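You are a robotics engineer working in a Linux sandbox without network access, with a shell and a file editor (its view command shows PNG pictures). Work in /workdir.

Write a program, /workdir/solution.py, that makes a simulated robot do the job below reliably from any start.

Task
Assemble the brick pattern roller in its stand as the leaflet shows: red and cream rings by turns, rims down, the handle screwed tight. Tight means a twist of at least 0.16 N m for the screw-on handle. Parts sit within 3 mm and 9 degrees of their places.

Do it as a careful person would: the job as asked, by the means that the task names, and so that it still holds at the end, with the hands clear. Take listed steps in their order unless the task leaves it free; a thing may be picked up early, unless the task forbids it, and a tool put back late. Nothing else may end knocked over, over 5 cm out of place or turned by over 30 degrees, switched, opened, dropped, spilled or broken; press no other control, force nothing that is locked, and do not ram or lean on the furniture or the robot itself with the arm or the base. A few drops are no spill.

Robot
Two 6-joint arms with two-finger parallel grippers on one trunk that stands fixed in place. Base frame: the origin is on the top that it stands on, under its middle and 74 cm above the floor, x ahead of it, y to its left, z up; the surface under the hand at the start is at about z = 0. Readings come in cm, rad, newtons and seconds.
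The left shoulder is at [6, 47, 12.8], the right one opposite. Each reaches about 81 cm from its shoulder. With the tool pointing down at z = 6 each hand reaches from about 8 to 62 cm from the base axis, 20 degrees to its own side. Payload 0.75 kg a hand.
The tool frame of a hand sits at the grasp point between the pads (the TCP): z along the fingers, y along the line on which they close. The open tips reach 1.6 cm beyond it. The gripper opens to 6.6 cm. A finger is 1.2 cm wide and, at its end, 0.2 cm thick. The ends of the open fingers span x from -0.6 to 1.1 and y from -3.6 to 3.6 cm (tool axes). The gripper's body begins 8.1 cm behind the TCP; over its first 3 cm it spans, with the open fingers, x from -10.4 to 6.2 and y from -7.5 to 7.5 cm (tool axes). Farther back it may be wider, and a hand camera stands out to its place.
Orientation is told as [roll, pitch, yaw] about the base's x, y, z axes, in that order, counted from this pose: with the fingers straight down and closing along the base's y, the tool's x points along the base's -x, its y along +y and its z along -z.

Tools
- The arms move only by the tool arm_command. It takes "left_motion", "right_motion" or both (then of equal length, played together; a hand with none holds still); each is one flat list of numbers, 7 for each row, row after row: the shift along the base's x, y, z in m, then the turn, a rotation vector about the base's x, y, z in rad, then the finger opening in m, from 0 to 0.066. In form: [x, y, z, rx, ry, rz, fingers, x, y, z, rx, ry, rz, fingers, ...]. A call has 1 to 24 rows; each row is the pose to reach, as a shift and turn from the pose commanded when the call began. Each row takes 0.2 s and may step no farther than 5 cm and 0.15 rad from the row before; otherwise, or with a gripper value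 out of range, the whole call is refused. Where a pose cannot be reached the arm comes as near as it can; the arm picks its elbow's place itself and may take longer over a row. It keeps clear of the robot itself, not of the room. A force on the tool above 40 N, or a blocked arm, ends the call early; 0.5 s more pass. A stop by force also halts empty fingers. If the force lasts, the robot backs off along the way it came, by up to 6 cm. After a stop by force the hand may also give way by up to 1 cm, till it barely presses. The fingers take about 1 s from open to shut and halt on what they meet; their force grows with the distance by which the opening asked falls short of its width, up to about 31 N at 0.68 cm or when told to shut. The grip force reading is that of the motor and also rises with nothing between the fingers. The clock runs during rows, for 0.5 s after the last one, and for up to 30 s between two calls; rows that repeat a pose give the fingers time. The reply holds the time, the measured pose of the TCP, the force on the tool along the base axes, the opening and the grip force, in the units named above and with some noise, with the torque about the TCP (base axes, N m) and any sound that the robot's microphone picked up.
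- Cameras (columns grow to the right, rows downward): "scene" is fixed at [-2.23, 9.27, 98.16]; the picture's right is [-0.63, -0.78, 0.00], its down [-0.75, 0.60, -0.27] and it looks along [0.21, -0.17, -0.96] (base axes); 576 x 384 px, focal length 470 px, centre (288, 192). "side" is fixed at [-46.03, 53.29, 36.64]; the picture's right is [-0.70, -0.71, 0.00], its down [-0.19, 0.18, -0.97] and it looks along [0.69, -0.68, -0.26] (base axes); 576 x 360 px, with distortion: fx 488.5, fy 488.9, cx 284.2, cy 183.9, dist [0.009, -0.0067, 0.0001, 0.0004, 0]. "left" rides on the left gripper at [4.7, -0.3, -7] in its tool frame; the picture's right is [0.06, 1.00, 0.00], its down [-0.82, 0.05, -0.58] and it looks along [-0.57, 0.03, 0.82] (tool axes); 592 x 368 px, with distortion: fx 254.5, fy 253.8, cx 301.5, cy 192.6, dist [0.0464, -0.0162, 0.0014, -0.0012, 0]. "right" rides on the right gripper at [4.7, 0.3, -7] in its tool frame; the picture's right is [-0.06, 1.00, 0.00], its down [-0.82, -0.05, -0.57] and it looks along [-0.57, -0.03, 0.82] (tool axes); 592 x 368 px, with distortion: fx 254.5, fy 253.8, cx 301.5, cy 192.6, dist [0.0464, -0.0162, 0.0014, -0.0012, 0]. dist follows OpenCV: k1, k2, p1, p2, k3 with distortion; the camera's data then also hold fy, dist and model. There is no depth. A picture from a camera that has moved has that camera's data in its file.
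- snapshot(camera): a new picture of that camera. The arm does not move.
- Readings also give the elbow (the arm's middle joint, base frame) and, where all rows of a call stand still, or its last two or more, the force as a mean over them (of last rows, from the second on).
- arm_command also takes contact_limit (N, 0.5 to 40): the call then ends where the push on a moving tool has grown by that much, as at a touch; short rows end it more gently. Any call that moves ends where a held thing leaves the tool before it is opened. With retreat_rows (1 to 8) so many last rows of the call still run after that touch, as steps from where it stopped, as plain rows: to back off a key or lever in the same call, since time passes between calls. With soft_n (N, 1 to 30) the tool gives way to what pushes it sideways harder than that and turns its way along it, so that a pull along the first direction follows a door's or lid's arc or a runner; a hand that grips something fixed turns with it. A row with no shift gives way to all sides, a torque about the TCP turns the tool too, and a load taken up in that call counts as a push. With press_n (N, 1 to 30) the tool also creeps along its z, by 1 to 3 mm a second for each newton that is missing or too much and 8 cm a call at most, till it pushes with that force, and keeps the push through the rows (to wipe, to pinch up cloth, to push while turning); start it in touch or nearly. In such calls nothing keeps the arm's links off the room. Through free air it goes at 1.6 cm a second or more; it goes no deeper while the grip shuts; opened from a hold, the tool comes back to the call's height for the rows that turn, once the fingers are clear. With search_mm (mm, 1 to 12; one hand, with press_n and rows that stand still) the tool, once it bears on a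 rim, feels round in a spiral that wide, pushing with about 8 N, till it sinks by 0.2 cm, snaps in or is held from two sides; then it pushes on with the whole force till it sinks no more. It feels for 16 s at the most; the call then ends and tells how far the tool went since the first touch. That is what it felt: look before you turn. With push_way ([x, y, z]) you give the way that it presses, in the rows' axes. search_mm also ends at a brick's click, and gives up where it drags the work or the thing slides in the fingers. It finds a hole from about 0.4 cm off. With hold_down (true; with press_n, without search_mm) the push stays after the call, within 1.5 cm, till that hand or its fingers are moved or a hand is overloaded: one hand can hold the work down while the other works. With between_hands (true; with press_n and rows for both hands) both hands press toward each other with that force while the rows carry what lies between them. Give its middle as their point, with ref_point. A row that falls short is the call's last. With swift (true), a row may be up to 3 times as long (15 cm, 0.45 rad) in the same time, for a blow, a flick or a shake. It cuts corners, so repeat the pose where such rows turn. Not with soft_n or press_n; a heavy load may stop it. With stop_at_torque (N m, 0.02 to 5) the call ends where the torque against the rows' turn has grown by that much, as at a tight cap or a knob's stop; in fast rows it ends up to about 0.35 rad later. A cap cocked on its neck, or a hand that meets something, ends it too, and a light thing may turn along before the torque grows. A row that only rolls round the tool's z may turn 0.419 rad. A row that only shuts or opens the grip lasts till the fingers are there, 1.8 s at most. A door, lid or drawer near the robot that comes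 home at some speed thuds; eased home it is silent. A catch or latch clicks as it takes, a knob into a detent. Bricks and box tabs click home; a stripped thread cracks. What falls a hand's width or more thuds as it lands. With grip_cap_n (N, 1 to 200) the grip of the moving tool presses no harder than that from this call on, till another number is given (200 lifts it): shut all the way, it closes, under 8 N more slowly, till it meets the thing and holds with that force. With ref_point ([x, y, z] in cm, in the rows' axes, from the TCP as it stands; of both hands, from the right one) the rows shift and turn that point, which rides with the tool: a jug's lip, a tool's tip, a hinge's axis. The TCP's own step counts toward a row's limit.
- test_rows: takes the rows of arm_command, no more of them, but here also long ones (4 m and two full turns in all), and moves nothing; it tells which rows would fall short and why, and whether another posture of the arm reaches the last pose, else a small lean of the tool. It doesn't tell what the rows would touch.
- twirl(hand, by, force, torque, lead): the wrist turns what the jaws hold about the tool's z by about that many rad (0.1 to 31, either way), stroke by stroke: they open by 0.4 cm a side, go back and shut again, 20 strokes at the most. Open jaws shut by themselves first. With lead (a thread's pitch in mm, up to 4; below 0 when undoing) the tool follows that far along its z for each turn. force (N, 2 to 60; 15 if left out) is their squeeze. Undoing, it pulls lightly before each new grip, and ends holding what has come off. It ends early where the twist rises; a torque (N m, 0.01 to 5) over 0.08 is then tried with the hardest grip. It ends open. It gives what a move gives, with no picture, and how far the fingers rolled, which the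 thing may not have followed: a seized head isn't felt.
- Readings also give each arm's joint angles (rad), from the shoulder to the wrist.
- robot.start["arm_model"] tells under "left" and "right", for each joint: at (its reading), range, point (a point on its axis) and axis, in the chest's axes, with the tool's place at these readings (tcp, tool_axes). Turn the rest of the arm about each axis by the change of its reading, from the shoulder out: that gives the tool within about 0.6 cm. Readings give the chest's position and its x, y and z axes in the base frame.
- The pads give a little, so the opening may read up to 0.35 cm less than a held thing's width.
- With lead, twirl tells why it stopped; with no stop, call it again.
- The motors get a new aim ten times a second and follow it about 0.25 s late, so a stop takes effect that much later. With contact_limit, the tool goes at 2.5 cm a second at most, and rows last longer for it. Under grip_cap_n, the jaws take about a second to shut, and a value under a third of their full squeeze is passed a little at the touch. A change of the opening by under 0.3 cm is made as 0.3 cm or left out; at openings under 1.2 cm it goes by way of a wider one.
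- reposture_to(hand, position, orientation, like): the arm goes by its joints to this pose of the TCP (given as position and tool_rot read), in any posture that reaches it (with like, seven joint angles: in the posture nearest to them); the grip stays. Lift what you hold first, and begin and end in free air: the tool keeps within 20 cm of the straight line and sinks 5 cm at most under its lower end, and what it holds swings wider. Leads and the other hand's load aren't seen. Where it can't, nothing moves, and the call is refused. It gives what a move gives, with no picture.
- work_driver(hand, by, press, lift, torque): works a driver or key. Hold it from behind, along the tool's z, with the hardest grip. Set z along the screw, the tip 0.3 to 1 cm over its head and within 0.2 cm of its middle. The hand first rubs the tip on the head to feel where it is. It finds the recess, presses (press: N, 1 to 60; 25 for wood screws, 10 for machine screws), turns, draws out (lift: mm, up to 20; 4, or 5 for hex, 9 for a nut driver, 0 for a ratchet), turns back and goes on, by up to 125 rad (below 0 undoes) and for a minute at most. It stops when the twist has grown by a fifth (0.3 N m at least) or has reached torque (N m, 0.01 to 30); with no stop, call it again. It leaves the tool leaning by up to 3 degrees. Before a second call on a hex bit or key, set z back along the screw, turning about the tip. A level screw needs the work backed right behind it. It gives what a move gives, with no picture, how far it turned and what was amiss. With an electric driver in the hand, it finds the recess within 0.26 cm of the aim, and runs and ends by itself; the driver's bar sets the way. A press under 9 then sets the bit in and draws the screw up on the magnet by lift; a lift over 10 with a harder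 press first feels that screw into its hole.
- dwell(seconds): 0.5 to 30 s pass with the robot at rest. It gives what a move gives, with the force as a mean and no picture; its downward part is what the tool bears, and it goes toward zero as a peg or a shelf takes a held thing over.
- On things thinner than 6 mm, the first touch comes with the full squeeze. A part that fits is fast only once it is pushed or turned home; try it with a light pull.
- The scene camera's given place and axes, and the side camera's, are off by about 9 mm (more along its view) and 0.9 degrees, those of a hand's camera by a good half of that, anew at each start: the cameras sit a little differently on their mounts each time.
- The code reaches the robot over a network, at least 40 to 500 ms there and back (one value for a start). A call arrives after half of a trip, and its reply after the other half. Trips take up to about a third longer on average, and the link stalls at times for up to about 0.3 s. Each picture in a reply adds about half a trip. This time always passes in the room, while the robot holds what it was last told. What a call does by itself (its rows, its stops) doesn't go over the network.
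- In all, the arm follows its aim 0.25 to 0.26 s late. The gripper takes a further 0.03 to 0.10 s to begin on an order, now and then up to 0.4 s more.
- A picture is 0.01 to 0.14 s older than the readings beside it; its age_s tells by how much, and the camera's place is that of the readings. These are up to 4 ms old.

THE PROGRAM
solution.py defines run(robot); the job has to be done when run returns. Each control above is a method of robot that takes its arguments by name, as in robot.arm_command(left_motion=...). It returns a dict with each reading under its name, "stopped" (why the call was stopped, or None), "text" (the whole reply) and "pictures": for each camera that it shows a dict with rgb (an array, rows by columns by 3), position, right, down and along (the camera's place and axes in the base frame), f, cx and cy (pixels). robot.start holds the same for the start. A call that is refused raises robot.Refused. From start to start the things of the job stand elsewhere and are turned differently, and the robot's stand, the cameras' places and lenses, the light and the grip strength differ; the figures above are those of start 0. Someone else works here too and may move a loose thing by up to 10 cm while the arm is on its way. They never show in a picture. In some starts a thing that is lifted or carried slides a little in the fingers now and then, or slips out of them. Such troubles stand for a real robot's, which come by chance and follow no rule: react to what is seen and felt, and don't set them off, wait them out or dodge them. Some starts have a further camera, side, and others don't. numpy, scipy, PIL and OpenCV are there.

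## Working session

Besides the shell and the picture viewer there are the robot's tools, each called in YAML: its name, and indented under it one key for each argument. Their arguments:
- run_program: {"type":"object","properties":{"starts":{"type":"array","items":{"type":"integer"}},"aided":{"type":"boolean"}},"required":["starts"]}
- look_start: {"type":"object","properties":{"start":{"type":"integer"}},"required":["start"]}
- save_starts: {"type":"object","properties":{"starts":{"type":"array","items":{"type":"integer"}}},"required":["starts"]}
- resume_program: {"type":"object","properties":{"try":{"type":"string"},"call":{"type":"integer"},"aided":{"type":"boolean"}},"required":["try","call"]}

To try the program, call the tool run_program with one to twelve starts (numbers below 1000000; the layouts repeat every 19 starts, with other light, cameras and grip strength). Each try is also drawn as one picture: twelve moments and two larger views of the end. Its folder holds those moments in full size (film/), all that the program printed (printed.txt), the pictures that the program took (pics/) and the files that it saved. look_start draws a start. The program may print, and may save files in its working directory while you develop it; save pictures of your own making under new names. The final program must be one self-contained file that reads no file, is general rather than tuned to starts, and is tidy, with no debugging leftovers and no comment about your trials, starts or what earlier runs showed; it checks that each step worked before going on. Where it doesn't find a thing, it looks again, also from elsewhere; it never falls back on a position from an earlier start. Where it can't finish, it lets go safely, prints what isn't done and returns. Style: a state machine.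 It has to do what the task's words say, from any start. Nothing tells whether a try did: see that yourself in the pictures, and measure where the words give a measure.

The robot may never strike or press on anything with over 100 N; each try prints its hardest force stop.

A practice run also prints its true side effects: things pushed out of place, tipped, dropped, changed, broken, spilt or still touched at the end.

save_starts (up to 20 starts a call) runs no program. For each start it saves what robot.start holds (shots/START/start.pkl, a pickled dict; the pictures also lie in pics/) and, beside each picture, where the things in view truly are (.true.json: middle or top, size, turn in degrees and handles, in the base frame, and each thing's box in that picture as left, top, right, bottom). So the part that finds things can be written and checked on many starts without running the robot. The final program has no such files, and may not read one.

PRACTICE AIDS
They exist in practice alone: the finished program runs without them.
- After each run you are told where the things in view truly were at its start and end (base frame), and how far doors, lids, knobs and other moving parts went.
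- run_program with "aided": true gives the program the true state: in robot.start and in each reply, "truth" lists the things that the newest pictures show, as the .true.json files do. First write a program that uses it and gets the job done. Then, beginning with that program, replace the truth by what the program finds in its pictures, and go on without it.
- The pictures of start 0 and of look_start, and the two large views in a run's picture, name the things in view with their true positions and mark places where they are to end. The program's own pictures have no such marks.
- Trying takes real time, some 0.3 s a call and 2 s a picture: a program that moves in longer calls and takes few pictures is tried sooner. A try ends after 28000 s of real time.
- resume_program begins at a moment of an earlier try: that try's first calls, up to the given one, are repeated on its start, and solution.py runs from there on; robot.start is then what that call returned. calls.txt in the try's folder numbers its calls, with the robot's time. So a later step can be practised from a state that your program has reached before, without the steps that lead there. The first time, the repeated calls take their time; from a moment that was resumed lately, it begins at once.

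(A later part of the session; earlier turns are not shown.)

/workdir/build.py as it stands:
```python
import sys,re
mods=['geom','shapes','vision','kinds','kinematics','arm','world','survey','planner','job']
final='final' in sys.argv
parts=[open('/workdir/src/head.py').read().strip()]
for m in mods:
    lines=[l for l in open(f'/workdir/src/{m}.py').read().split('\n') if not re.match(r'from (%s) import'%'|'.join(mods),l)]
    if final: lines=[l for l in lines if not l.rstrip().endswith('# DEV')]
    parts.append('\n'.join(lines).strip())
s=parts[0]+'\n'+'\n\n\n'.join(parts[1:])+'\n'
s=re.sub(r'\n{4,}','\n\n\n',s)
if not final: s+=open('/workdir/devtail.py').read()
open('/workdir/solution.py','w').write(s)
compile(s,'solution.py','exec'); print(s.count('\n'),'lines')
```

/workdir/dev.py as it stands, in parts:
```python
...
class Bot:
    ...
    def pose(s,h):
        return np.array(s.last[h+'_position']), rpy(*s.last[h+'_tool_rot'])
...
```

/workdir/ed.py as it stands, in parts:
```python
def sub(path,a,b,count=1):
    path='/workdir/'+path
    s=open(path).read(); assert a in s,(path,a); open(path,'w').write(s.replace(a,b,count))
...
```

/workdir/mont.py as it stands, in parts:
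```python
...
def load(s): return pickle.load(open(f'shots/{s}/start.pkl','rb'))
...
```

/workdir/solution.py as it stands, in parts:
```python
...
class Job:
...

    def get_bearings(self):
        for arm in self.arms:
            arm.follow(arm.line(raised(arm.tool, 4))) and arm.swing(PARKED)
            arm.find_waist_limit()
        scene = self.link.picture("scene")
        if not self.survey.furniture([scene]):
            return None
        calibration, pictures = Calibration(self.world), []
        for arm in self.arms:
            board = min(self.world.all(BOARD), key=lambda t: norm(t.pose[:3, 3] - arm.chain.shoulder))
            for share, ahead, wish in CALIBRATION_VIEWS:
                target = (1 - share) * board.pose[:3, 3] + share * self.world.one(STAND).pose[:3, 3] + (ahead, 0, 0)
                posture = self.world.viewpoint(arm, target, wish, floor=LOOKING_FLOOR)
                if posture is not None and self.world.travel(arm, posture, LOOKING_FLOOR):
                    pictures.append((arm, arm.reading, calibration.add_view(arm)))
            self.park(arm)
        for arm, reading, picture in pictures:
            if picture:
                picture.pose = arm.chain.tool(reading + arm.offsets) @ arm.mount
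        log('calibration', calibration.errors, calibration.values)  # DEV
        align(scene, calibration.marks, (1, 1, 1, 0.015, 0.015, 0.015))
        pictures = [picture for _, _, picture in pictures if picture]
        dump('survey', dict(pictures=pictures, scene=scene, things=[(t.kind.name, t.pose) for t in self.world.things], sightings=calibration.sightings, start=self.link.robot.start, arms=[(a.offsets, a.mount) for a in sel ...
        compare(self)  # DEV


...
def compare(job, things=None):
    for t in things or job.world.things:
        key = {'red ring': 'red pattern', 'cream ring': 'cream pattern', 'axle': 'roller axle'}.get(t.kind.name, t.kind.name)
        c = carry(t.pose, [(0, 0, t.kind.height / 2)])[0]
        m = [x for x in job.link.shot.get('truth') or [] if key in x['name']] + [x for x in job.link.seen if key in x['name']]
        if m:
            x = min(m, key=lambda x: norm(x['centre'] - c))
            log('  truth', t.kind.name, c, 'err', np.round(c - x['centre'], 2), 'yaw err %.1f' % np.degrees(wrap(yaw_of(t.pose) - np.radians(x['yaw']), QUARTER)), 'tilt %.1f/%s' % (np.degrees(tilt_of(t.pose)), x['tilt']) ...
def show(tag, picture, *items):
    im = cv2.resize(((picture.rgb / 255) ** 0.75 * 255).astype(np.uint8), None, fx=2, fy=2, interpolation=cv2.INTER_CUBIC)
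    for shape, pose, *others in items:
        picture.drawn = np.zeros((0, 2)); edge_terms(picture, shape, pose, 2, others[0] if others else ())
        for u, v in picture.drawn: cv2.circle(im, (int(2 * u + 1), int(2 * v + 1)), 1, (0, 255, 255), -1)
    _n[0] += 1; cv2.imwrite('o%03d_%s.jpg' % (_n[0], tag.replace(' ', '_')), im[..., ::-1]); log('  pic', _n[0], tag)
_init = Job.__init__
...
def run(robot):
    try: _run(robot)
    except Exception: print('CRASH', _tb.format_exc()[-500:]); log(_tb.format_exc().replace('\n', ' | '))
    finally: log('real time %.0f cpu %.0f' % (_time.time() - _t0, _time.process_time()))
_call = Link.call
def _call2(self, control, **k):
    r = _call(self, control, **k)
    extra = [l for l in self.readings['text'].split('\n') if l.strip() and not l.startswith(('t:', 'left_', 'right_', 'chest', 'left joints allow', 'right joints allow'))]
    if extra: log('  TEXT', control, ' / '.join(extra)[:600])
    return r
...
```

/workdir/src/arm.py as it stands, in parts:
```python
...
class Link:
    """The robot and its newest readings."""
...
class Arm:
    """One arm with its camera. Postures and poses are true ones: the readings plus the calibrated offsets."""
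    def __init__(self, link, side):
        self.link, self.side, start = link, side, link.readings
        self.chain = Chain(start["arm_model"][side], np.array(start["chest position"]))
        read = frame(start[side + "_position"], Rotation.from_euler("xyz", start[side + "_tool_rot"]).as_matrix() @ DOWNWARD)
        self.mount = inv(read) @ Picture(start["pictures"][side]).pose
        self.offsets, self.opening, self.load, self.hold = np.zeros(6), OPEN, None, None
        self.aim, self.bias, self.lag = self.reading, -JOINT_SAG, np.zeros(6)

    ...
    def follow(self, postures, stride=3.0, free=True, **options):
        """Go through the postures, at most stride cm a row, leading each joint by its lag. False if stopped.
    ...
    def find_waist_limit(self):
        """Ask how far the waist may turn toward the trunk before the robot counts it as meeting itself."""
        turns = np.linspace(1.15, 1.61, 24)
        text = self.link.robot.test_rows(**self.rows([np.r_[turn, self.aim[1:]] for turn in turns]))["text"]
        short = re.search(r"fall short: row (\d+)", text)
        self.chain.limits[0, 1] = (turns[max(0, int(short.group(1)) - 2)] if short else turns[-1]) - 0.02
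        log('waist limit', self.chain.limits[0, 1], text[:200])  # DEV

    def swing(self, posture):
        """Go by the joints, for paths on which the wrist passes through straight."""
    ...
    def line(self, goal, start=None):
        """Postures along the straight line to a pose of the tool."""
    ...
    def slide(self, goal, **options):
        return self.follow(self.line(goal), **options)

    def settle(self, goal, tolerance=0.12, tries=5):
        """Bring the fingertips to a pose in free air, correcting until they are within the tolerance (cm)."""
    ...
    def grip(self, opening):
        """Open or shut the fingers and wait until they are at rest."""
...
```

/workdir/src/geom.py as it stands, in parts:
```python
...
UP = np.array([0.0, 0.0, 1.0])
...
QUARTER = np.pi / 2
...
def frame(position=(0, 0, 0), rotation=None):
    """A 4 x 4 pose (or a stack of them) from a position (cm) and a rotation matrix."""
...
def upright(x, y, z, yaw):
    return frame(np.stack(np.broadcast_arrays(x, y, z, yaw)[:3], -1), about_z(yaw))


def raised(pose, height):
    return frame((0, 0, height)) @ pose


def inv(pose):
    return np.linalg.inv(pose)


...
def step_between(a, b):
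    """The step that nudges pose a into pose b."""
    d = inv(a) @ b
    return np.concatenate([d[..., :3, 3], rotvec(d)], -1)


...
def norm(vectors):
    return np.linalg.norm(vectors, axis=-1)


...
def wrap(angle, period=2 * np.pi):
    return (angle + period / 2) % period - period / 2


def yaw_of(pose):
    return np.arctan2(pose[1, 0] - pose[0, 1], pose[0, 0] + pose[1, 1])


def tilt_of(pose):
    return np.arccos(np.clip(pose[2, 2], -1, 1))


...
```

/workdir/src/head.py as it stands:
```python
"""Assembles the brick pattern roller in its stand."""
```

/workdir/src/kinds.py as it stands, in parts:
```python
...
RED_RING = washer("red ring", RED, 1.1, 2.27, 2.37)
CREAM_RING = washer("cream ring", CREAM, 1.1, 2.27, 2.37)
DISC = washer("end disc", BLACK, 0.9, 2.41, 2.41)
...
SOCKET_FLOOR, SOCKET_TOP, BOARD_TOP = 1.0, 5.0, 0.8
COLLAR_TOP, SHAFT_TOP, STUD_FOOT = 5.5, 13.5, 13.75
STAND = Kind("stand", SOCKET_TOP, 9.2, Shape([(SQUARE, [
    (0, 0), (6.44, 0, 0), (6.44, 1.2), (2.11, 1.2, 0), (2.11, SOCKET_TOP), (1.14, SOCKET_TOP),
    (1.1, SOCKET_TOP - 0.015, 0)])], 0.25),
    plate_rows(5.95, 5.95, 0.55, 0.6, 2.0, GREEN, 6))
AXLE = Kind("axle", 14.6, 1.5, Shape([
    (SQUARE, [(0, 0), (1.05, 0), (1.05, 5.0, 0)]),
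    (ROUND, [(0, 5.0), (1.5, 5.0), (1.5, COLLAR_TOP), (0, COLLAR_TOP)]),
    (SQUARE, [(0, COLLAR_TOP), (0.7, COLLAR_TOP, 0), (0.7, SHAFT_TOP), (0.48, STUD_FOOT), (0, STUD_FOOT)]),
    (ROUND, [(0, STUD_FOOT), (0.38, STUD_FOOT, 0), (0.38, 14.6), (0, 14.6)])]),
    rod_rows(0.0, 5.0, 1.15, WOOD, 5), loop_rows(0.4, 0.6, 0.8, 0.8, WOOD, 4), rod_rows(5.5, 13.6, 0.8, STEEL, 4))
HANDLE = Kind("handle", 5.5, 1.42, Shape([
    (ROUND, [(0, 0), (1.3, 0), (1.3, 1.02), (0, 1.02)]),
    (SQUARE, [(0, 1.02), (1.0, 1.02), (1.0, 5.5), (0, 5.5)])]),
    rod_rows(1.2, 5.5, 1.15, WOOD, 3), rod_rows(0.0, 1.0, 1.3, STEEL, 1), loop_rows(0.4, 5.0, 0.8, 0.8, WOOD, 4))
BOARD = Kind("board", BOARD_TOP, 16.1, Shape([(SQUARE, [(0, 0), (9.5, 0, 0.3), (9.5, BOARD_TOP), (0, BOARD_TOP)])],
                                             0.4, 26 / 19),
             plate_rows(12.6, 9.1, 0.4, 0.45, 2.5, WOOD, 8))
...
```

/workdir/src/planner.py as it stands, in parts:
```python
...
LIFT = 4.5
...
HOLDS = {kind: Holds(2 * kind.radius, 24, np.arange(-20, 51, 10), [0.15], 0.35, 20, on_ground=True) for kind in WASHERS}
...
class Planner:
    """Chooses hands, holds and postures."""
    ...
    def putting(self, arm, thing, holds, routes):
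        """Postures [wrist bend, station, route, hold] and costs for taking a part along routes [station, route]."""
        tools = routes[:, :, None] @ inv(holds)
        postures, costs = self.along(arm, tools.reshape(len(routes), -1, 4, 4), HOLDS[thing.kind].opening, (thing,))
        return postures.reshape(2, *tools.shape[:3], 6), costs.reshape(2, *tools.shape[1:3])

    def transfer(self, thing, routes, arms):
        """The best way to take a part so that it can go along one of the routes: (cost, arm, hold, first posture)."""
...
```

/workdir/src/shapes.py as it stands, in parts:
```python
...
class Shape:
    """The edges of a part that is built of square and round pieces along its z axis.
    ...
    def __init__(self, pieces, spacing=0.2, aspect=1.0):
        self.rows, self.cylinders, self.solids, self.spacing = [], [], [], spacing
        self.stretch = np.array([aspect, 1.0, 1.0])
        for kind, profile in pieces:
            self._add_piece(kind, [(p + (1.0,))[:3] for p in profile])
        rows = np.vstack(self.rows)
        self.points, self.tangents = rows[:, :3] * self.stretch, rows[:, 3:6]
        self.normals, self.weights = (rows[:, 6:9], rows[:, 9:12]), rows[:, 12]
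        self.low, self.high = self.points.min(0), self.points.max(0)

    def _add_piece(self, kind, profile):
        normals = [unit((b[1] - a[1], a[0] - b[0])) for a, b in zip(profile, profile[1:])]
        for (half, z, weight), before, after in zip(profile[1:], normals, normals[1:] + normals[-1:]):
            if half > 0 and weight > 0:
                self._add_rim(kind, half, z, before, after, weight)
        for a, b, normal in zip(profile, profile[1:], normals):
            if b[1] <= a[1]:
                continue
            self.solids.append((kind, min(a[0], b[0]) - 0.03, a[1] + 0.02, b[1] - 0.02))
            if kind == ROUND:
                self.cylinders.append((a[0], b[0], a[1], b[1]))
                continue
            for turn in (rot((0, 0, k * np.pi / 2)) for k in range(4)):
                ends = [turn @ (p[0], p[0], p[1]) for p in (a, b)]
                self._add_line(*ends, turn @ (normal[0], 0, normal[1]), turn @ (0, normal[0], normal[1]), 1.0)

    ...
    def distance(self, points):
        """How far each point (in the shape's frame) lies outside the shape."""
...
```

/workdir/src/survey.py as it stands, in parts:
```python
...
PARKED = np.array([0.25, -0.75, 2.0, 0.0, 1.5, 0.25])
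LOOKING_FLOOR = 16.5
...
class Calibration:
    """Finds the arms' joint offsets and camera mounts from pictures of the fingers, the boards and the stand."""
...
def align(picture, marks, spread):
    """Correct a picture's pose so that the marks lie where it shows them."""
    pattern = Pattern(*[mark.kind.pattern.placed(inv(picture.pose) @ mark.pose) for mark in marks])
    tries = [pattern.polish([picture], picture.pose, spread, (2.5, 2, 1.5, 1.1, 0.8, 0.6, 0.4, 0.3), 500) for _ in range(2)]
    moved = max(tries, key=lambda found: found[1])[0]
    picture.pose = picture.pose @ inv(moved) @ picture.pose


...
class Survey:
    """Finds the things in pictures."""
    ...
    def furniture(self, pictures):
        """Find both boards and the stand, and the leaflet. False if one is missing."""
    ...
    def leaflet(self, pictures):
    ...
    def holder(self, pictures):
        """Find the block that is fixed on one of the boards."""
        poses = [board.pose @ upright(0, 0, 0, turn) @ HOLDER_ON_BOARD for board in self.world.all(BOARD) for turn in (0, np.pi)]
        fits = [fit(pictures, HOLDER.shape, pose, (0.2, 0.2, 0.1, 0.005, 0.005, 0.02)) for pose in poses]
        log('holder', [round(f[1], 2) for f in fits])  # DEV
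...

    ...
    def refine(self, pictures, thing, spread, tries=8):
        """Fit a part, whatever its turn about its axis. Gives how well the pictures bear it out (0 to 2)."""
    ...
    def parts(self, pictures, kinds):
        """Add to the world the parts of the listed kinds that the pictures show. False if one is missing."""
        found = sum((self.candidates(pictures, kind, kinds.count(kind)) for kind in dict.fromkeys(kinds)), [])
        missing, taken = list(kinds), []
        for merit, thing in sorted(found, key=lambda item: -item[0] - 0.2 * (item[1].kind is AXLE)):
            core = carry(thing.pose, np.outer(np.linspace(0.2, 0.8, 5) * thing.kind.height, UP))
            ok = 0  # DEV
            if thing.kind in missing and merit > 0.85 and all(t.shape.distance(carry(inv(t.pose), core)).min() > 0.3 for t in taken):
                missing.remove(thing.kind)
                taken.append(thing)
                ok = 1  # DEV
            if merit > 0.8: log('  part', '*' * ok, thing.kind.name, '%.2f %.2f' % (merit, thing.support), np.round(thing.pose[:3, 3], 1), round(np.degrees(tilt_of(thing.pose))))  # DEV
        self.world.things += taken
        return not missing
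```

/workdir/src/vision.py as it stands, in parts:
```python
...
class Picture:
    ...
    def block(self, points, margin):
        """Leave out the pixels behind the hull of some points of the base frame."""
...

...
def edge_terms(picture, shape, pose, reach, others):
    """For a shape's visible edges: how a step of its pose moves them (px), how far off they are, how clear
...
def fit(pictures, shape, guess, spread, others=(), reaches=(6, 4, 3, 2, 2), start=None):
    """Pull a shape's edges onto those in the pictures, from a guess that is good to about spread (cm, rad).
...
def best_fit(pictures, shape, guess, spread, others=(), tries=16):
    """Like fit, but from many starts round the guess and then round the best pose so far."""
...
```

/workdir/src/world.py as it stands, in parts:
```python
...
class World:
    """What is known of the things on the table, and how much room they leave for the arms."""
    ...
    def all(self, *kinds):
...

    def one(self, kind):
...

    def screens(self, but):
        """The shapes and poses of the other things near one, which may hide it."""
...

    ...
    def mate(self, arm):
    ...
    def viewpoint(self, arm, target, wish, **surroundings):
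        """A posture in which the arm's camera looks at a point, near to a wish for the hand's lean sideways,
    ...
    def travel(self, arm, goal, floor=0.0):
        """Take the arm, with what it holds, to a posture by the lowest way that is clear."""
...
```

```bash
cd /workdir; echo ------; cat off.py t5.py ed.py mont.py
```

```text
------
"""offline helpers"""
import sys, pickle, numpy as np, cv2
sys.path.insert(0,'/workdir/src')
from planner import *
from mont import *
np.set_printoptions(precision=3, suppress=True, linewidth=200, legacy='1.25')
def pic(d):
    p=Picture(dict(rgb=d['rgb'],f=d['f'],fy=d['fy'],cx=d['cx'],cy=d['cy'],dist=d['dist'],position=d['pose'][:3,3],along=d['pose'][:3,2],right=d['pose'][:3,0]))
    p.free=np.unpackbits(d['free'])[:p.free.size].reshape(p.free.shape); return p
def fat(o):
    if isinstance(o,dict) and o.get('PIC'): return pic(o)
    if isinstance(o,dict): return {k:fat(v) for k,v in o.items()}
    if isinstance(o,list): return [fat(v) for v in o]
    return o
def get(path): return fat(pickle.load(open(path,'rb')))
KINDS={k.name:k for k in (RED_RING,CREAM_RING,DISC,STAND,AXLE,HANDLE,BOARD,HOLDER,LEAFLET)}
def overlay(p,items,centre=None,half=70,zoom=4,gamma=0.7,dots=True):
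    im=((p.rgb/255)**gamma*255).astype(np.uint8)
    if centre is None: x0=y0=0; w,h=p.size
    else:
        c=p.project(carry(inv(p.pose),[centre]))[0]; x0,y0=int(c[0]-half),int(c[1]-half); w=h=2*half
    M=np.array([[zoom,0,-x0*zoom+(zoom-1)/2],[0,zoom,-y0*zoom+(zoom-1)/2]],float)
    im=cv2.warpAffine(im,M,(int(w*zoom),int(h*zoom)),flags=cv2.INTER_CUBIC)
    for shape,pose,*o in items if dots else []:
        p.drawn=np.zeros((0,2)); edge_terms(p,shape,pose,2,o[0] if o else ())
        for u,v in p.drawn@M[:,:2].T+M[:,2]: cv2.circle(im,(int(round(u)),int(round(v))),1,(0,255,255),-1)
    return im
import glob,json
def truth_things(run):
    T={}
    st=get_start(run)
    for x in st['truth']: T.setdefault(x['name'],[]).append(x)
    return T
def get_start(run): return pickle.load(open(f'runs/{run}/survey.pkl','rb'))['start']
def true_camera(p,marks,reaches=(12,10,8,6,4,3,2,2)):
    for reach in reaches:
        T=[]
        for sh,b in marks:
            e=edge_terms(p,sh,b,reach,()); e[:,:6]=e[:,:6]@adjoint(inv(b)@p.pose); T.append(e)
        T=np.vstack(T); step=np.zeros(6)
        for _ in range(4):
            w=T[:,7]*T[:,8]/(1+(3*(T[:,6]-T[:,:6]@step)/reach)**2)
            I=T[:,:6].T@(T[:,:6]*w[:,None])+np.diag([1,1,1,1e3,1e3,1e3]); step=np.linalg.solve(I,T[:,:6].T@(w*T[:,6]))
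        p.pose=nudge(p.pose,-step)
    return (T[:,7]*T[:,8]*np.exp(-.5*((T[:,6]-T[:,:6]@step)/.8)**2)).sum()/T[:,8].sum(), I
from PIL import Image
class FakeRobot:
    def __init__(s,start): s.start=start
def offline(run):
    """arms, world, views rebuilt from a run's pictures"""
    st=get_start(run); link=Link(FakeRobot(st)); arms=[Arm(link,'left'),Arm(link,'right')]
    for a in arms: a.chain.limits[0,1]=1.33
    def rd(f):
        j=json.load(open(f)); j['rgb']=np.array(Image.open(f[:-4]+'png'))[...,:3]; return Picture(j)
    views=[]
    for a in arms:
        for f in sorted(glob.glob(f'runs/{run}/pics/*_{a.side}.json'))[1:]:
            p=rd(f); views.append((a,a.chain.posture(p.pose@inv(a.mount),np.array([1,0,1.6,0,1.5,0])),p))
    scene=rd(sorted(glob.glob(f'runs/{run}/pics/*_scene.json'))[1]); scene.near=120
    return arms,World(arms),views,scene
import geom,survey,world,arm,vision
def plog(*a): print(*[str(x).replace('array','').replace('\n','') for x in a])
def verbose():
    for m in list(sys.modules.values()):
        if getattr(m,'__file__','') and '/workdir/src' in (m.__file__ or ''): m.log=plog
def errors(run,things):
    T=sum(truth_things(run).values(),[])
    for t in things:
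        key = {'red ring': 'red pattern', 'cream ring': 'cream pattern', 'axle': 'roller axle'}.get(t.kind.name, t.kind.name)
        c = carry(t.pose, [(0, 0, t.kind.height / 2)])[0]
        m=[x for x in T if key in x['name']]
        if m:
            x=min(m,key=lambda x:norm(x['centre']-c)); e=c-x['centre']
            if 'axle parts' in x['name']: e[2]+=1.5
            yield t.kind.name,e,np.degrees(wrap(yaw_of(t.pose) - np.radians(x['yaw']), QUARTER)),np.degrees(tilt_of(t.pose))-x['tilt']
def calibrated(run):
    arms,W,views,scene=offline(run); A,T,P=pickle.load(open(f'v/cal_{run}.pkl','rb'))
    for a,(o,m) in zip(arms,A): a.offsets,a.mount=o,m
    W.things=[Thing(KINDS[n],p) for n,p in T]
    for (_,_,p),(pose,free) in zip(views,P): p.pose,p.free=pose,free
    return arms,W,[v[2] for v in views],scene
RUNS='014_start206 014_start198 014_start201 014_start191 014_start194 014_start197 014_start203 013_start120 013_start3'.split()
STEPS = [AXLE, DISC] + 3 * [RED_RING, CREAM_RING] + [DISC, HANDLE]
def true_pose(x,kind):
    tilt,yaw=np.radians(x['tilt']),np.radians(x['yaw'])
    if kind is AXLE and x['tilt']>80: R=about_z(yaw+QUARTER)@about_y(tilt)
    elif kind is AXLE and x['tilt']>20: R=about_z(wrap(yaw,QUARTER))@about_y(tilt)
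    else: R=about_z(yaw)
    return frame(np.array(x['centre'])-R[:,2]*kind.height/2,R)
def true_world(s):
    st=load(s); link=Link(FakeRobot(st)); arms=[Arm(link,'left'),Arm(link,'right')]
    for a in arms: a.chain.limits[0,1]=1.33
    W=World(arms); T={}
    for ss in (s,133+s if s<6 else 114+s):
      for f in sorted(glob.glob(f'shots/{ss}/pics/*.true.json')):
        for x in json.load(open(f))['things']:
            if not any(n==x['name'] and norm(np.array(c)-x['centre'])<1 for n,c in T): T[(x['name'],tuple(x['centre']))]=x
    K={'red pattern ring':RED_RING,'cream pattern ring':CREAM_RING,'end disc':DISC,'roller axle':AXLE,'screw-on handle':HANDLE,'roller stand':STAND}
    for x in T.values():
        n=x['name']; yaw=np.radians(x['yaw'])
        if n in K: W.things.append(Thing(K[n],true_pose(x,K[n])))
        elif 'board' in n:
            b=upright(*x['centre'][:2],0,yaw+QUARTER); W.things.append(Thing(BOARD,b))
            if 'axle' in n: W.things.append(Thing(HOLDER,b@HOLDER_ON_BOARD))
        elif 'leaflet' in n: W.things.append(Thing(LEAFLET,upright(x['centre'][0]-1.8-7.6,x['centre'][1],0,yaw+QUARTER)@LEAFLET_ON_TABLE))
    return arms,W
def lean_of(hold): return round(np.degrees(np.arctan2(-hold[0,2],-hold[2,2])))
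from off import *
import time
for s in range(19):
    arms,W=true_world(s); P=Planner(W); S=W.one(STAND); out=[]; t0=time.time()
    z=SOCKET_FLOOR
    for kind in STEPS:
        th=[t for t in W.all(kind) if not hasattr(t,'done')][0]; th.done=1
        hover=SOCKET_TOP+1 if kind is AXLE else 17.5
        yaws=np.arange(4)*QUARTER if kind is not HANDLE else np.arange(24)*np.pi/12
        routes=[S.pose@upright(0,0,h,yaws) for h in (hover,z)]
        if kind is HANDLE: routes+=[S.pose@upright(0,0,z,yaws-a) for a in (.8,1.6)]
        c,arm,hold,q=P.transfer(th,np.array(routes),arms)
        out.append('%s %s%d %.1f'%(kind.name[:1],arm.side[0].upper(),lean_of(hold),c) if arm else kind.name+' NONE')
        th.pose=S.pose@upright(0,0,z,0); z+=COLLAR_TOP if kind is AXLE else kind.height
    print(s,S.pose[:2,3],' | '.join(out),'%.1fs'%(time.time()-t0))
def sub(path,a,b,count=1):
    path='/workdir/'+path
    s=open(path).read(); assert a in s,(path,a); open(path,'w').write(s.replace(a,b,count))
def between(path,a,b,new):
    """replace from the start of a up to (not including) b; b=None: to the end"""
    path='/workdir/'+path
    s=open(path).read(); i=s.index(a); j=s.index(b,i) if b else len(s); open(path,'w').write(s[:i]+new+s[j:])
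import pickle, numpy as np, cv2, sys
def load(s): return pickle.load(open(f'shots/{s}/start.pkl','rb'))
def montage(ims, cols, labels=None):
    h=max(i.shape[0] for i in ims); w=max(i.shape[1] for i in ims)
    rows=(len(ims)+cols-1)//cols
    M=np.zeros((rows*h,cols*w,3),np.uint8)
    for k,i in enumerate(ims):
        r,c=divmod(k,cols); M[r*h:r*h+i.shape[0],c*w:c*w+i.shape[1]]=i
        if labels: cv2.putText(M,str(labels[k]),(c*w+4,r*h+16),cv2.FONT_HERSHEY_SIMPLEX,0.55,(255,255,0),2)
    return M
def save(p,rgb): cv2.imwrite(p,rgb[...,::-1])
if __name__=='__main__':
    for n,ss in enumerate([range(0,9),range(9,19)]):
        save(f'v/scene{n}.png',montage([load(s)['pictures']['scene']['rgb'] for s in ss],3,list(ss)))
```

View /workdir/start0/pics/000_scene.png

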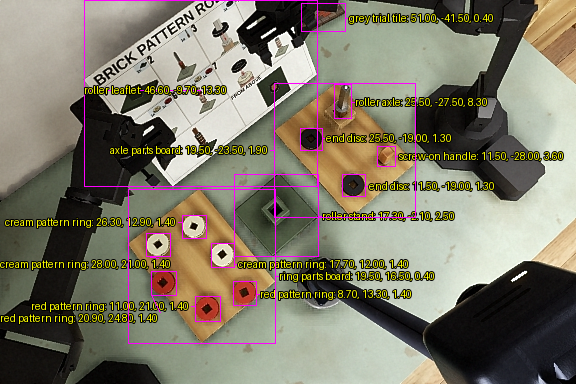

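View /workdir/start0/pics/000_side.png

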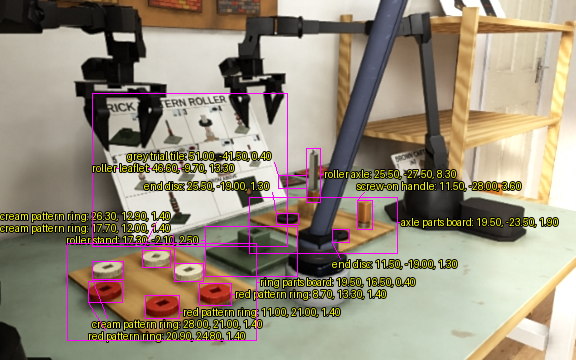

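```bash
cd /workdir && export OMP_NUM_THREADS=1 && cat t2.py t3.py && time python t5.py
```

```text
from off import *
import time
for run in sys.argv[1:]:
    arms,W,views,scene=offline(run); S=Survey(W); S.furniture([scene]); t=time.time()
    survey.log=plog
    c=Calibration(W); print(run,c.run(views),'%.1fs'%(time.time()-t))
    survey.log=lambda *a:0
    for n,e,y,t in errors(run,c.marks): print('  ',n,np.round(e,2),round(y,1))
    pickle.dump(([(a.offsets,a.mount) for a in arms],[(t.kind.name,t.pose) for t in W.things],[(p.pose,p.free) for _,_,p in views]),open(f'v/cal_{run}.pkl','wb'))
from off import *
import time
for run in sys.argv[1:]:
    arms,W,pics,scene=calibrated(run); S=Survey(W); t=time.time()
    align(scene, W.all(BOARD,STAND), (1, 1, 1, 0.015, 0.015, 0.015))
    S.leaflet(pics+[scene]); S.holder(pics)
    L=[]; survey.log=lambda *a:L.append(a)
    print(run,S.parts(pics,STEPS),'%.1fs'%(time.time()-t))
    print('  acc',[(a[2][:3],a[3]) for a in L if a[1]])
    P=[a[4] for a in L if a[1]]
    print('  rej',str([(a[2][:3],a[3],a[4],a[5]) for a in L if not a[1] and min(norm(a[4]-p) for p in P)>1]).replace('array',''))
    E=list(errors(run,W.all(*STEPS))); m=np.median([e[1] for e in E],0)
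    print('  err',np.round(m,1),[(n[:3],round(norm(e-m),1),round(y),round(t)) for n,e,y,t in E])
    pickle.dump([(t.kind.name,t.pose) for t in W.things],open(f'v/things_{run}.pkl','wb'))
0 [17.3 -2.1] a R20 5.0 | e R20 4.7 | r L20 5.6 | c L30 5.2 | r L30 5.5 | c L20 5.3 | r L20 4.4 | c R30 4.9 | e R20 5.0 | h R15 4.7 0.5s
1 [17.5 -2. ] axle NONE | e R20 4.7 | r L20 5.5 | c L20 5.2 | r L30 5.4 | c L20 4.4 | r L20 5.2 | c L20 4.5 | e R20 4.9 | h R15 4.7 0.4s
2 [28.5 -9.1] a R20 4.5 | e R20 4.2 | r L30 4.8 | c R20 3.9 | r R20 4.3 | c L30 4.8 | r L30 4.1 | c R30 4.1 | e R20 4.5 | h R10 3.2 0.9s
3 [14.4  3.8] a R40 6.7 | e R40 6.3 | r L30 5.8 | c L30 5.4 | r L30 6.0 | c L20 3.9 | r L30 4.6 | c L30 5.4 | e L30 5.7 | handle NONE 0.4s
4 [21.4 -8.2] a R65 5.8 | e R20 3.4 | r L30 5.5 | c R20 4.4 | r L30 5.1 | c R30 3.9 | r L30 5.2 | c R20 3.9 | e R20 4.5 | h R10 3.3 0.7s
5 [22.1 -2.8] a R60 5.2 | e R20 4.3 | r L20 5.0 | c L20 4.5 | r L20 4.6 | c L20 4.5 | r L20 4.1 | c L20 4.4 | e R20 4.4 | h R10 3.3 0.7s
6 [17.4 -5.5] a R60 5.2 | e R20 4.2 | r L40 5.8 | c L30 5.3 | r L40 5.5 | c L30 5.3 | r L30 4.6 | c R30 3.8 | e R20 4.8 | h R15 4.4 0.5s
7 [22.2  3. ] a R25 4.5 | e R20 4.4 | r L20 4.1 | c L20 4.5 | r L20 4.5 | c L20 3.1 | r L20 3.9 | c L20 4.3 | e L30 4.6 | h R10 4.4 0.8s
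8 [21.6 -2.1] axle NONE | e R20 4.4 | r L20 5.0 | c R20 4.6 | r L20 4.7 | c L20 4.6 | r L20 4.0 | c L20 4.4 | e R20 4.5 | h R10 3.4 0.7s
9 [27.1 -4. ] a R20 4.4 | e R20 4.3 | r L20 4.8 | c R20 4.0 | r L20 4.5 | c L20 3.4 | r L20 4.1 | c L20 4.0 | e R20 4.3 | h R10 3.2 0.9s
10 [16.6  0.9] a R25 5.1 | e R30 5.2 | r L30 5.5 | c L20 5.2 | r L20 5.2 | c L20 4.9 | r L20 5.2 | c L20 4.4 | e L30 5.1 | h R15 5.8 0.5s
11 [17.5 -3.8] a R90 9.5 | e R20 4.6 | r L30 5.7 | c R30 5.3 | r L30 5.3 | c L20 4.6 | r L20 5.1 | c R30 4.5 | e R20 4.8 | h R15 4.5 0.4s
12 [23.  -9.5] a R65 5.8 | e R20 4.3 | r L30 5.5 | c R20 4.3 | r L30 5.1 | c L30 4.8 | r L30 5.0 | c R20 3.4 | e R20 4.5 | h R10 3.2 0.7s
13 [18.2 -4.8] axle NONE | e R20 4.5 | r L20 5.7 | c R20 4.9 | r L30 5.3 | c L20 4.4 | r L20 4.5 | c R30 4.5 | e R20 4.8 | h R15 4.2 0.4s
14 [16.1 -3.1] a R25 5.1 | e R20 5.0 | r L30 5.8 | c L30 5.4 | r L30 5.4 | c L30 5.3 | r L30 5.4 | c R30 3.9 | e R20 4.8 | h R10 5.1 0.5s
15 [15.6 -0.6] a R60 5.3 | e R30 5.2 | r L30 5.7 | c L30 5.4 | r L30 5.4 | c L30 4.7 | r L30 5.4 | c L30 4.6 | e R30 5.4 | h R15 5.5 0.4s
16 [15.6  2. ] a R70 8.3 | e R30 5.5 | r L20 5.7 | c L20 5.3 | r L30 5.3 | c L30 5.0 | r L30 4.7 | c L20 4.3 | e L30 5.1 | h R25 7.9 0.4s
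17 [17.4 -4.2] a R60 5.2 | e R20 4.5 | r L30 5.6 | c L30 5.3 | r L30 5.3 | c L20 4.6 | r L20 4.2 | c R20 4.6 | e R20 4.9 | h R15 4.5 0.5s
18 [16.7  2.2] a R20 5.5 | e L30 4.6 | r L20 4.7 | c L20 4.9 | r L20 5.0 | c L20 4.3 | r L20 4.2 | c L20 3.9 | e L30 5.1 | h R20 6.9 0.6s
real	0m12.171s
user	0m11.513s
sys	0m0.358s
```

```bash
cd /workdir
python - <<'EOF'
from ed import *
sub('src/shapes.py','''        self.rows, self.cylinders, self.solids, self.spacing = [], [], [], spacing
''','''        self.pieces, self.spacing, self.rows, self.cylinders, self.solids = pieces, spacing, [], [], []
''')
sub('src/shapes.py','''    def _add_piece(self''','''    def joined(self, other, height):
        """This shape together with another that sits at a height on the same axis."""
        return Shape(self.pieces + [(kind, [(p[0], p[1] + height) + p[2:] for p in profile]) for kind, profile in other.pieces])

    def _add_piece(self''')
EOF
cat > src/job.py <<'EOF'
from planner import *

STEPS = [AXLE, DISC] + 3 * [RED_RING, CREAM_RING] + [DISC, HANDLE]

# Where a hand looks on its tour: the share of the way from its board to the stand, cm farther ahead,
# and the hand's lean sideways, lean forward, roll and distance.
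TOUR = [(0.2, 0, (0, 0, 0, 30)), (0.2, 0, (0.35, -0.2, 0.9, 27)), (-0.4, 16, (0, 0, 0, 30)), (0.0, 14, (0, -0.1, 0, 30)),
        (0.7, 14, (0, 0, 0, 30)), (0.5, 0, (-0.35, 0.1, -0.9, 29)), (0.9, 0, (0, 0.4, 0, 30)), (0.9, 0, (0.3, 0, -0.7, 27)),
        (0.6, 0, (-0.3, -0.2, 0.6, 27))]


class Job:
    def __init__(self, robot):
        self.link = Link(robot)
        self.arms = [Arm(self.link, "left"), Arm(self.link, "right")]
        self.world = World(self.arms)
        self.survey, self.planner = Survey(self.world), Planner(self.world)
        self.done, self.roller, self.part, self.arm = 0, None, None, None

    def run(self, state="get_bearings"):
        while state:
            checkpoint(self, state)  # DEV
            state = getattr(self, state)()

    def park(self, arm):
        return np.abs(arm.posture - PARKED).max() < 0.15 or self.world.travel(arm, PARKED)

    def tour(self, arm, **options):
        board, views = min(self.world.all(BOARD), key=lambda t: norm(t.pose[:3, 3] - arm.chain.shoulder)), []
        for share, ahead, wish in TOUR:
            target = (1 - share) * board.pose[:3, 3] + share * self.world.one(STAND).pose[:3, 3] + (ahead, 0, 0)
            posture = self.world.viewpoint(arm, target, wish, floor=LOOKING_FLOOR)
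            if posture is not None and self.world.travel(arm, posture, LOOKING_FLOOR):
                views.append((arm, arm.reading, arm.picture(**options)))
        self.world.travel(arm, PARKED, LOOKING_FLOOR)
        return views

    def get_bearings(self):
        for arm in self.arms:
            arm.follow(arm.line(raised(arm.tool, 4))) and arm.swing(PARKED)
            arm.find_waist_limit()
        scene = self.link.picture("scene")
        if not self.survey.furniture([scene]):
            return None
        views = [view for arm in self.arms for view in self.tour(arm, hide_fingers=False)]
        dump('survey', dict(start=self.link.robot.start))  # DEV
        if not Calibration(self.world).run(views):
            return None
        align(scene, self.world.all(BOARD, STAND), (1, 1, 1, 0.015, 0.015, 0.015))
        pictures = [picture for _, _, picture in views]
        self.survey.leaflet(pictures + [scene])
        self.survey.holder(pictures)
        found = self.survey.parts(pictures, STEPS)
        compare(self)  # DEV
        return "choose" if found else None

    def seat(self):
        """The pose in which the next part is to sit, and how high above it the part is clear of the work."""
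        if self.roller is None:
            return self.world.one(STAND).pose @ frame(SOCKET_FLOOR * UP), SOCKET_TOP - SOCKET_FLOOR
        height = COLLAR_TOP + sum(kind.height for kind in STEPS[1:self.done])
        return self.roller.pose @ frame(height * UP), AXLE.height - height

    def routes(self, kind):
        seat, clear = self.seat()
        turns = np.arange(24) * np.pi / 12 if kind is HANDLE else np.arange(4) * QUARTER
        stations = [(clear + 3, 0), (0, 0)] + [(0, -0.8), (0, -1.6)] * (kind is HANDLE)
        return np.array([seat @ upright(0, 0, height, turns + turn) for height, turn in stations])

    def choose(self):
        if self.done == len(STEPS):
            return None
        kind = STEPS[self.done]
        plans = [(self.planner.transfer(part, self.routes(kind), self.arms), part)
                 for part in self.world.all(kind) if part is not self.roller]
        (cost, arm, hold, posture), self.part = min(plans, key=lambda plan: plan[0][0])
        log('plan', kind.name, cost, arm and arm.side, self.part.pose[:3, 3], posture)  # DEV
        if arm is None:
            return None
        self.arm, arm.hold, arm.opening = arm, hold, HOLDS[kind].opening
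        return "pick" if self.park(self.world.mate(arm)) and self.world.travel(arm, posture) else None

    def pick(self):
        arm, part, pictures = self.arm, self.part, []
        for back in (2.5, 0):
            before = part.pose
            pictures.append(arm.picture())
            merit = self.survey.refine(pictures, part, np.array((0.3, 0.3, 0.3, 0.04, 0.04)))
            log('look', part.kind.name, '%.2f %.2f' % (merit, part.support), step_between(before, part.pose))  # DEV
            show('pick', pictures[-1], (part.shape, part.pose, self.world.screens(part))); compare(self, [part])  # DEV
            if merit < 0.7:
                return None
            if abs(step_between(before, part.pose)[5]) > 0.15:
                return "choose"
            arm.settle(part.pose @ inv(arm.hold) @ frame(-back * UP))
        arm.grip(0)
        log('gripped', arm.width, self.link.readings[arm.side + '_finger_force'])  # DEV
        if abs(arm.width + 0.1 - HOLDS[part.kind].width) > 0.4:
            return None
        arm.load, arm.hold = part, inv(arm.tool) @ part.pose
        arm.slide(raised(arm.tool, LIFT))
        return "carry" if self.look_past_load() else None

    def look_past_load(self):
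        """Take a picture, see in it how the part lies in the fingers, and leave the part out of it."""
        arm, part = self.arm, self.part
        picture, before = arm.picture(), arm.hold
        part.pose, support, _ = best_fit([picture], part.shape, arm.tool @ arm.hold, np.array((0.2, 0.2, 0.2, 0.05, 0.05, 0.05)), tries=8)
        arm.hold = inv(arm.tool) @ part.pose
        log('in hand %.2f' % support, step_between(before, arm.hold), 'width', arm.width)  # DEV
        show('held', picture, (part.shape, part.pose)); compare(self, [part])  # DEV
        picture.block(carry(part.pose, part.shape.points), 3)
        return picture if support > 0.3 else None

    def carry(self):
        arm = self.arm
        routes = self.routes(self.part.kind)
        postures, costs = self.planner.putting(arm, self.part, arm.hold[None], routes)
        costs[int(arm.posture[4] > 0)] += 1.5
        bend, route, _ = np.unravel_index(costs.argmin(), costs.shape)
        log('route', costs.min())  # DEV
        if not np.isfinite(costs.min()):
            return None
        self.turn = yaw_of(inv(self.seat()[0]) @ routes[1, route])
        return "insert" if self.world.travel(arm, postures[bend, 0, route, 0]) else None

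    def sight_work(self, pictures):
        stand = self.world.one(STAND)
        whole, before = stand.shape if self.roller is None else stand.shape.joined(self.roller.shape, SOCKET_FLOOR), stand.pose
        stand.pose, support, _ = best_fit(pictures, whole, stand.pose, np.array((0.4, 0.4, 0.2, 0.008, 0.008, 0.03)), tries=8)
        log('stand %.2f' % support, step_between(before, stand.pose))  # DEV
        if self.roller is not None:
            foot = stand.pose @ frame(SOCKET_FLOOR * UP)
            self.roller.pose, second, _ = fit(pictures, self.roller.shape, foot, (0.04, 0.04, 0.04, 0.012, 0.012, 0.03), [(stand.shape, stand.pose)])
            log('roller %.2f' % second, step_between(foot, self.roller.pose))  # DEV
            show('work', pictures[-1], (stand.shape, stand.pose, [(self.roller.shape, self.roller.pose)]), (self.roller.shape, self.roller.pose, [(stand.shape, stand.pose)]))  # DEV
        else: show('work', pictures[-1], (stand.shape, stand.pose))  # DEV
        compare(self, [stand] + [self.roller] * (self.roller is not None))  # DEV
        return support > 0.3

    def tool_at(self, height):
        return self.seat()[0] @ upright(0, 0, height, self.turn) @ inv(self.arm.hold)

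    def offset(self):
        """Where the held part is from its seat, in the seat's axes."""
        return step_between(self.seat()[0] @ upright(0, 0, 0, self.turn), self.arm.tool @ self.arm.hold)

    def insert(self):
        arm, pictures, clear = self.arm, [], self.seat()[1]
        for gap in (0.8, 0.4):
            pictures.append(self.look_past_load())
            if pictures[-1] is None or not self.sight_work(pictures):
                return None
            arm.settle(self.tool_at(clear + gap))
        if self.part.kind is HANDLE: return "screw"
        for height in np.r_[clear - np.array([0.3, 0.8, 1.4]), np.arange(clear - 2.5, 0.5, -1.5), 0].clip(0):
            arm.slide(self.tool_at(height), free=False)
            log('  lower %.1f' % height, self.offset(), self.link.readings[arm.side + '_wrist_force'])  # DEV
            if self.offset()[2] > height + 0.6:
                self.look_past_load()  # DEV
                return None
        return "release"

    def release(self):
        arm, part = self.arm, self.part
        arm.grip(HOLDS[part.kind].opening)
        arm.load, part.pose = None, self.seat()[0]
        arm.slide(arm.tool @ frame(-4 * UP))
        picture = arm.picture()
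        if self.roller is None:
            self.roller = part
        else:
            self.roller.shape = self.roller.shape.joined(part.shape, (inv(self.roller.pose) @ part.pose)[2, 3])
            self.world.things.remove(part)
        self.done += 1
        self.sight_work([picture]); compare(self, [part])  # DEV
        return "choose"

    def screw(self):
        return None


def run(robot):
    Job(robot).run()
EOF
cat > devtail.py <<'EOF'

# ---------------------------------------------------------------- development tail
import pickle as _pk, time as _time, traceback as _tb, os as _os, io as _io
np.set_printoptions(precision=3, suppress=True, linewidth=220, legacy='1.25')
_log = open('log.txt', 'w'); _job = [None]; _t0 = _time.time(); _n = [0]; _calls = [0]
def log(*a):
    j = _job[0]
    print('%.0f' % (j.link.readings['t'] if j else 0), *[str(x).replace('array', '').replace('\n', '') for x in a], file=_log, flush=True)
def dump(name, obj): _pk.dump(obj, open(name + '.pkl', 'wb'))
def compare(job, things=None):
    for t in things or job.world.things:
        key = {'red ring': 'red pattern', 'cream ring': 'cream pattern', 'axle': 'roller axle'}.get(t.kind.name, t.kind.name)
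        c = carry(t.pose, [(0, 0, t.kind.height / 2)])[0]
        m = [x for x in job.link.shot.get('truth') or [] if key in x['name']] + ([] if things else [x for x in job.link.robot.start.get('truth') or [] if key in x['name']])
        if m:
            x = min(m, key=lambda x: norm(x['centre'] - c))
            log('  truth', t.kind.name, np.round(x['centre'], 2), 'err', np.round(c - x['centre'], 2), 'yaw %.1f err %.1f' % (x['yaw'], np.degrees(wrap(yaw_of(t.pose) - np.radians(x['yaw']), QUARTER))), 'tilt %.1f/%s' % (np.degrees(tilt_of(t.pose)), x['tilt']))
def show(tag, picture, *items):
    im = cv2.resize(((picture.rgb / 255) ** 0.75 * 255).astype(np.uint8), None, fx=2, fy=2, interpolation=cv2.INTER_CUBIC)
    for shape, pose, *others in items:
        picture.drawn = np.zeros((0, 2)); edge_terms(picture, shape, pose, 2, others[0] if others else ())
        for u, v in picture.drawn: cv2.circle(im, (int(2 * u + 1), int(2 * v + 1)), 1, (0, 255, 255), -1)
    _n[0] += 1; cv2.imwrite('o%03d_%s.jpg' % (_n[0], tag.replace(' ', '_')), im[..., ::-1]); log('  pic', _n[0], tag)
_G = globals()
class _P(_pk.Pickler):
    def persistent_id(self, o):
        if isinstance(o, Link): return 'LINK'
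        if isinstance(o, Kind) or (isinstance(o, type) and _G.get(o.__name__) is o and o.__module__ == Job.__module__):
            return next(k for k, v in _G.items() if v is o)
class _U(_pk.Unpickler):
    def persistent_load(self, k): return self.link if k == 'LINK' else _G[k]
def checkpoint(job, state):
    log('STATE', state, 'call', _calls[0], 'done', job.done)
    with open('ck%03d.pkl' % _calls[0], 'wb') as f: _P(f).dump((job, state, _calls[0], {k: v for k, v in job.link.readings.items() if k != 'pictures'}))
class _Counted:
    def __init__(s, robot): s._r = robot
    def __getattr__(s, k):
        v = getattr(s._r, k)
        if k in ('start', 'Refused'): return v
        def f(**a):
            _calls[0] += 1
            return v(**a)
        return f
_init = Job.__init__
def _init2(self, robot):
    _job[0] = None; _init(self, robot); _job[0] = self
Job.__init__ = _init2
_run = run
def run(robot):
    robot = _Counted(robot)
    try:
        if 'arm_model' not in robot.start or robot.start.get('t', 0) > 1:
            path, *rest = open('/workdir/resume.txt').read().split()
            u = _U(open('/workdir/runs/' + path, 'rb')); u.link = Link(robot)
            job, state, _calls[0], u.link.readings = u.load(); _job[0] = job
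            if _os.path.exists('/workdir/patch.py'): exec(open('/workdir/patch.py').read(), _G, dict(job=job, robot=robot))
            if rest != ['none']: job.run(rest[0] if rest else state)
        else: _run(robot)
    except Exception: print('CRASH', _tb.format_exc()[-500:]); log(_tb.format_exc().replace('\n', ' | '))
    finally: log('real time %.0f cpu %.0f' % (_time.time() - _t0, _time.process_time()))
_call = Link.call
def _call2(self, control, **k):
    r = _call(self, control, **k)
    extra = [l for l in self.readings['text'].split('\n') if l.strip() and not l.startswith(('t:', 'left_', 'right_', 'chest', 'left joints allow', 'right joints allow'))]
    if extra: log('  TEXT', control, ' / '.join(extra)[:600])
    return r
Link.call = _call2
EOF
python build.py
```

```text
1406 lines
```

run_program:
  starts: [0]
  aided: true

```text
start 0: the program ran to its end; ended at 143 s after 65 calls; force stops 0; side effects: rol axle is still touched; picture: runs/015_start0/film.png
truly, at the start (base frame, cm): roller stand middle [17.3, -2.1, 2.5], turned -89.0 degrees; roller axle middle [25.5, -27.5, 8.3], turned -90.0 degrees; end disc middle [11.5, -19.0, 1.3], turned -90.0 degrees; red pattern ring middle [11.0, 21.0, 1.4], turned -90.0 degrees; cream pattern ring middle [17.7, 12.0, 1.4], turned 1.0 degrees; red pattern ring middle [8.7, 13.3, 1.4], turned 76.0 degrees; cream pattern ring middle [28.0, 21.0, 1.4], turned -90.0 degrees; red pattern ring middle [20.9, 24.8, 1.4], turned -85.0 degrees; cream pattern ring middle [26.3, 12.9, 1.4], turned -59.0 degrees; end disc middle [25.5, -19.0, 1.3], turned -90.0 degrees; screw-on handle middle [11.5, -28.0, 3.6], turned -90.0 degrees; roller leaflet middle [46.6, -9.7, 13.3], turned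 -89.0 degrees; ring parts board middle [19.5, 16.5, 0.4], turned -90.0 degrees; axle parts board middle [19.5, -23.5, 1.9], turned -90.0 degrees; grey trial tile middle [51.0, -41.5, 0.4], turned -99.0 degrees
truly, at the end (base frame, cm): roller stand middle [17.3, -2.1, 2.5], turned -89.0 degrees; roller axle middle [17.1, -2.1, 12.3], turned 1.0 degrees; end disc middle [11.5, -19.0, 1.3], turned -90.0 degrees; red pattern ring middle [11.0, 21.0, 1.4], turned -90.0 degrees; cream pattern ring middle [17.7, 12.0, 1.4], turned 1.0 degrees; red pattern ring middle [8.7, 13.3, 1.4], turned 76.0 degrees; cream pattern ring middle [28.0, 21.0, 1.4], turned -90.0 degrees; red pattern ring middle [20.9, 24.8, 1.4], turned -85.0 degrees; cream pattern ring middle [26.3, 12.9, 1.4], turned -59.0 degrees; end disc middle [25.5, -19.0, 1.3], turned -90.0 degrees; screw-on handle middle [11.4, -28.0, 3.6], turned -90.0 degrees; ring parts board middle [19.5, 16.5, 0.4], turned -90.0 degrees; axle parts board middle [19.5, -23.5, 1.9], turned -90.0 degrees; roller leaflet middle [46.6, -9.7, 13.3], turned -89.0 degrees
```

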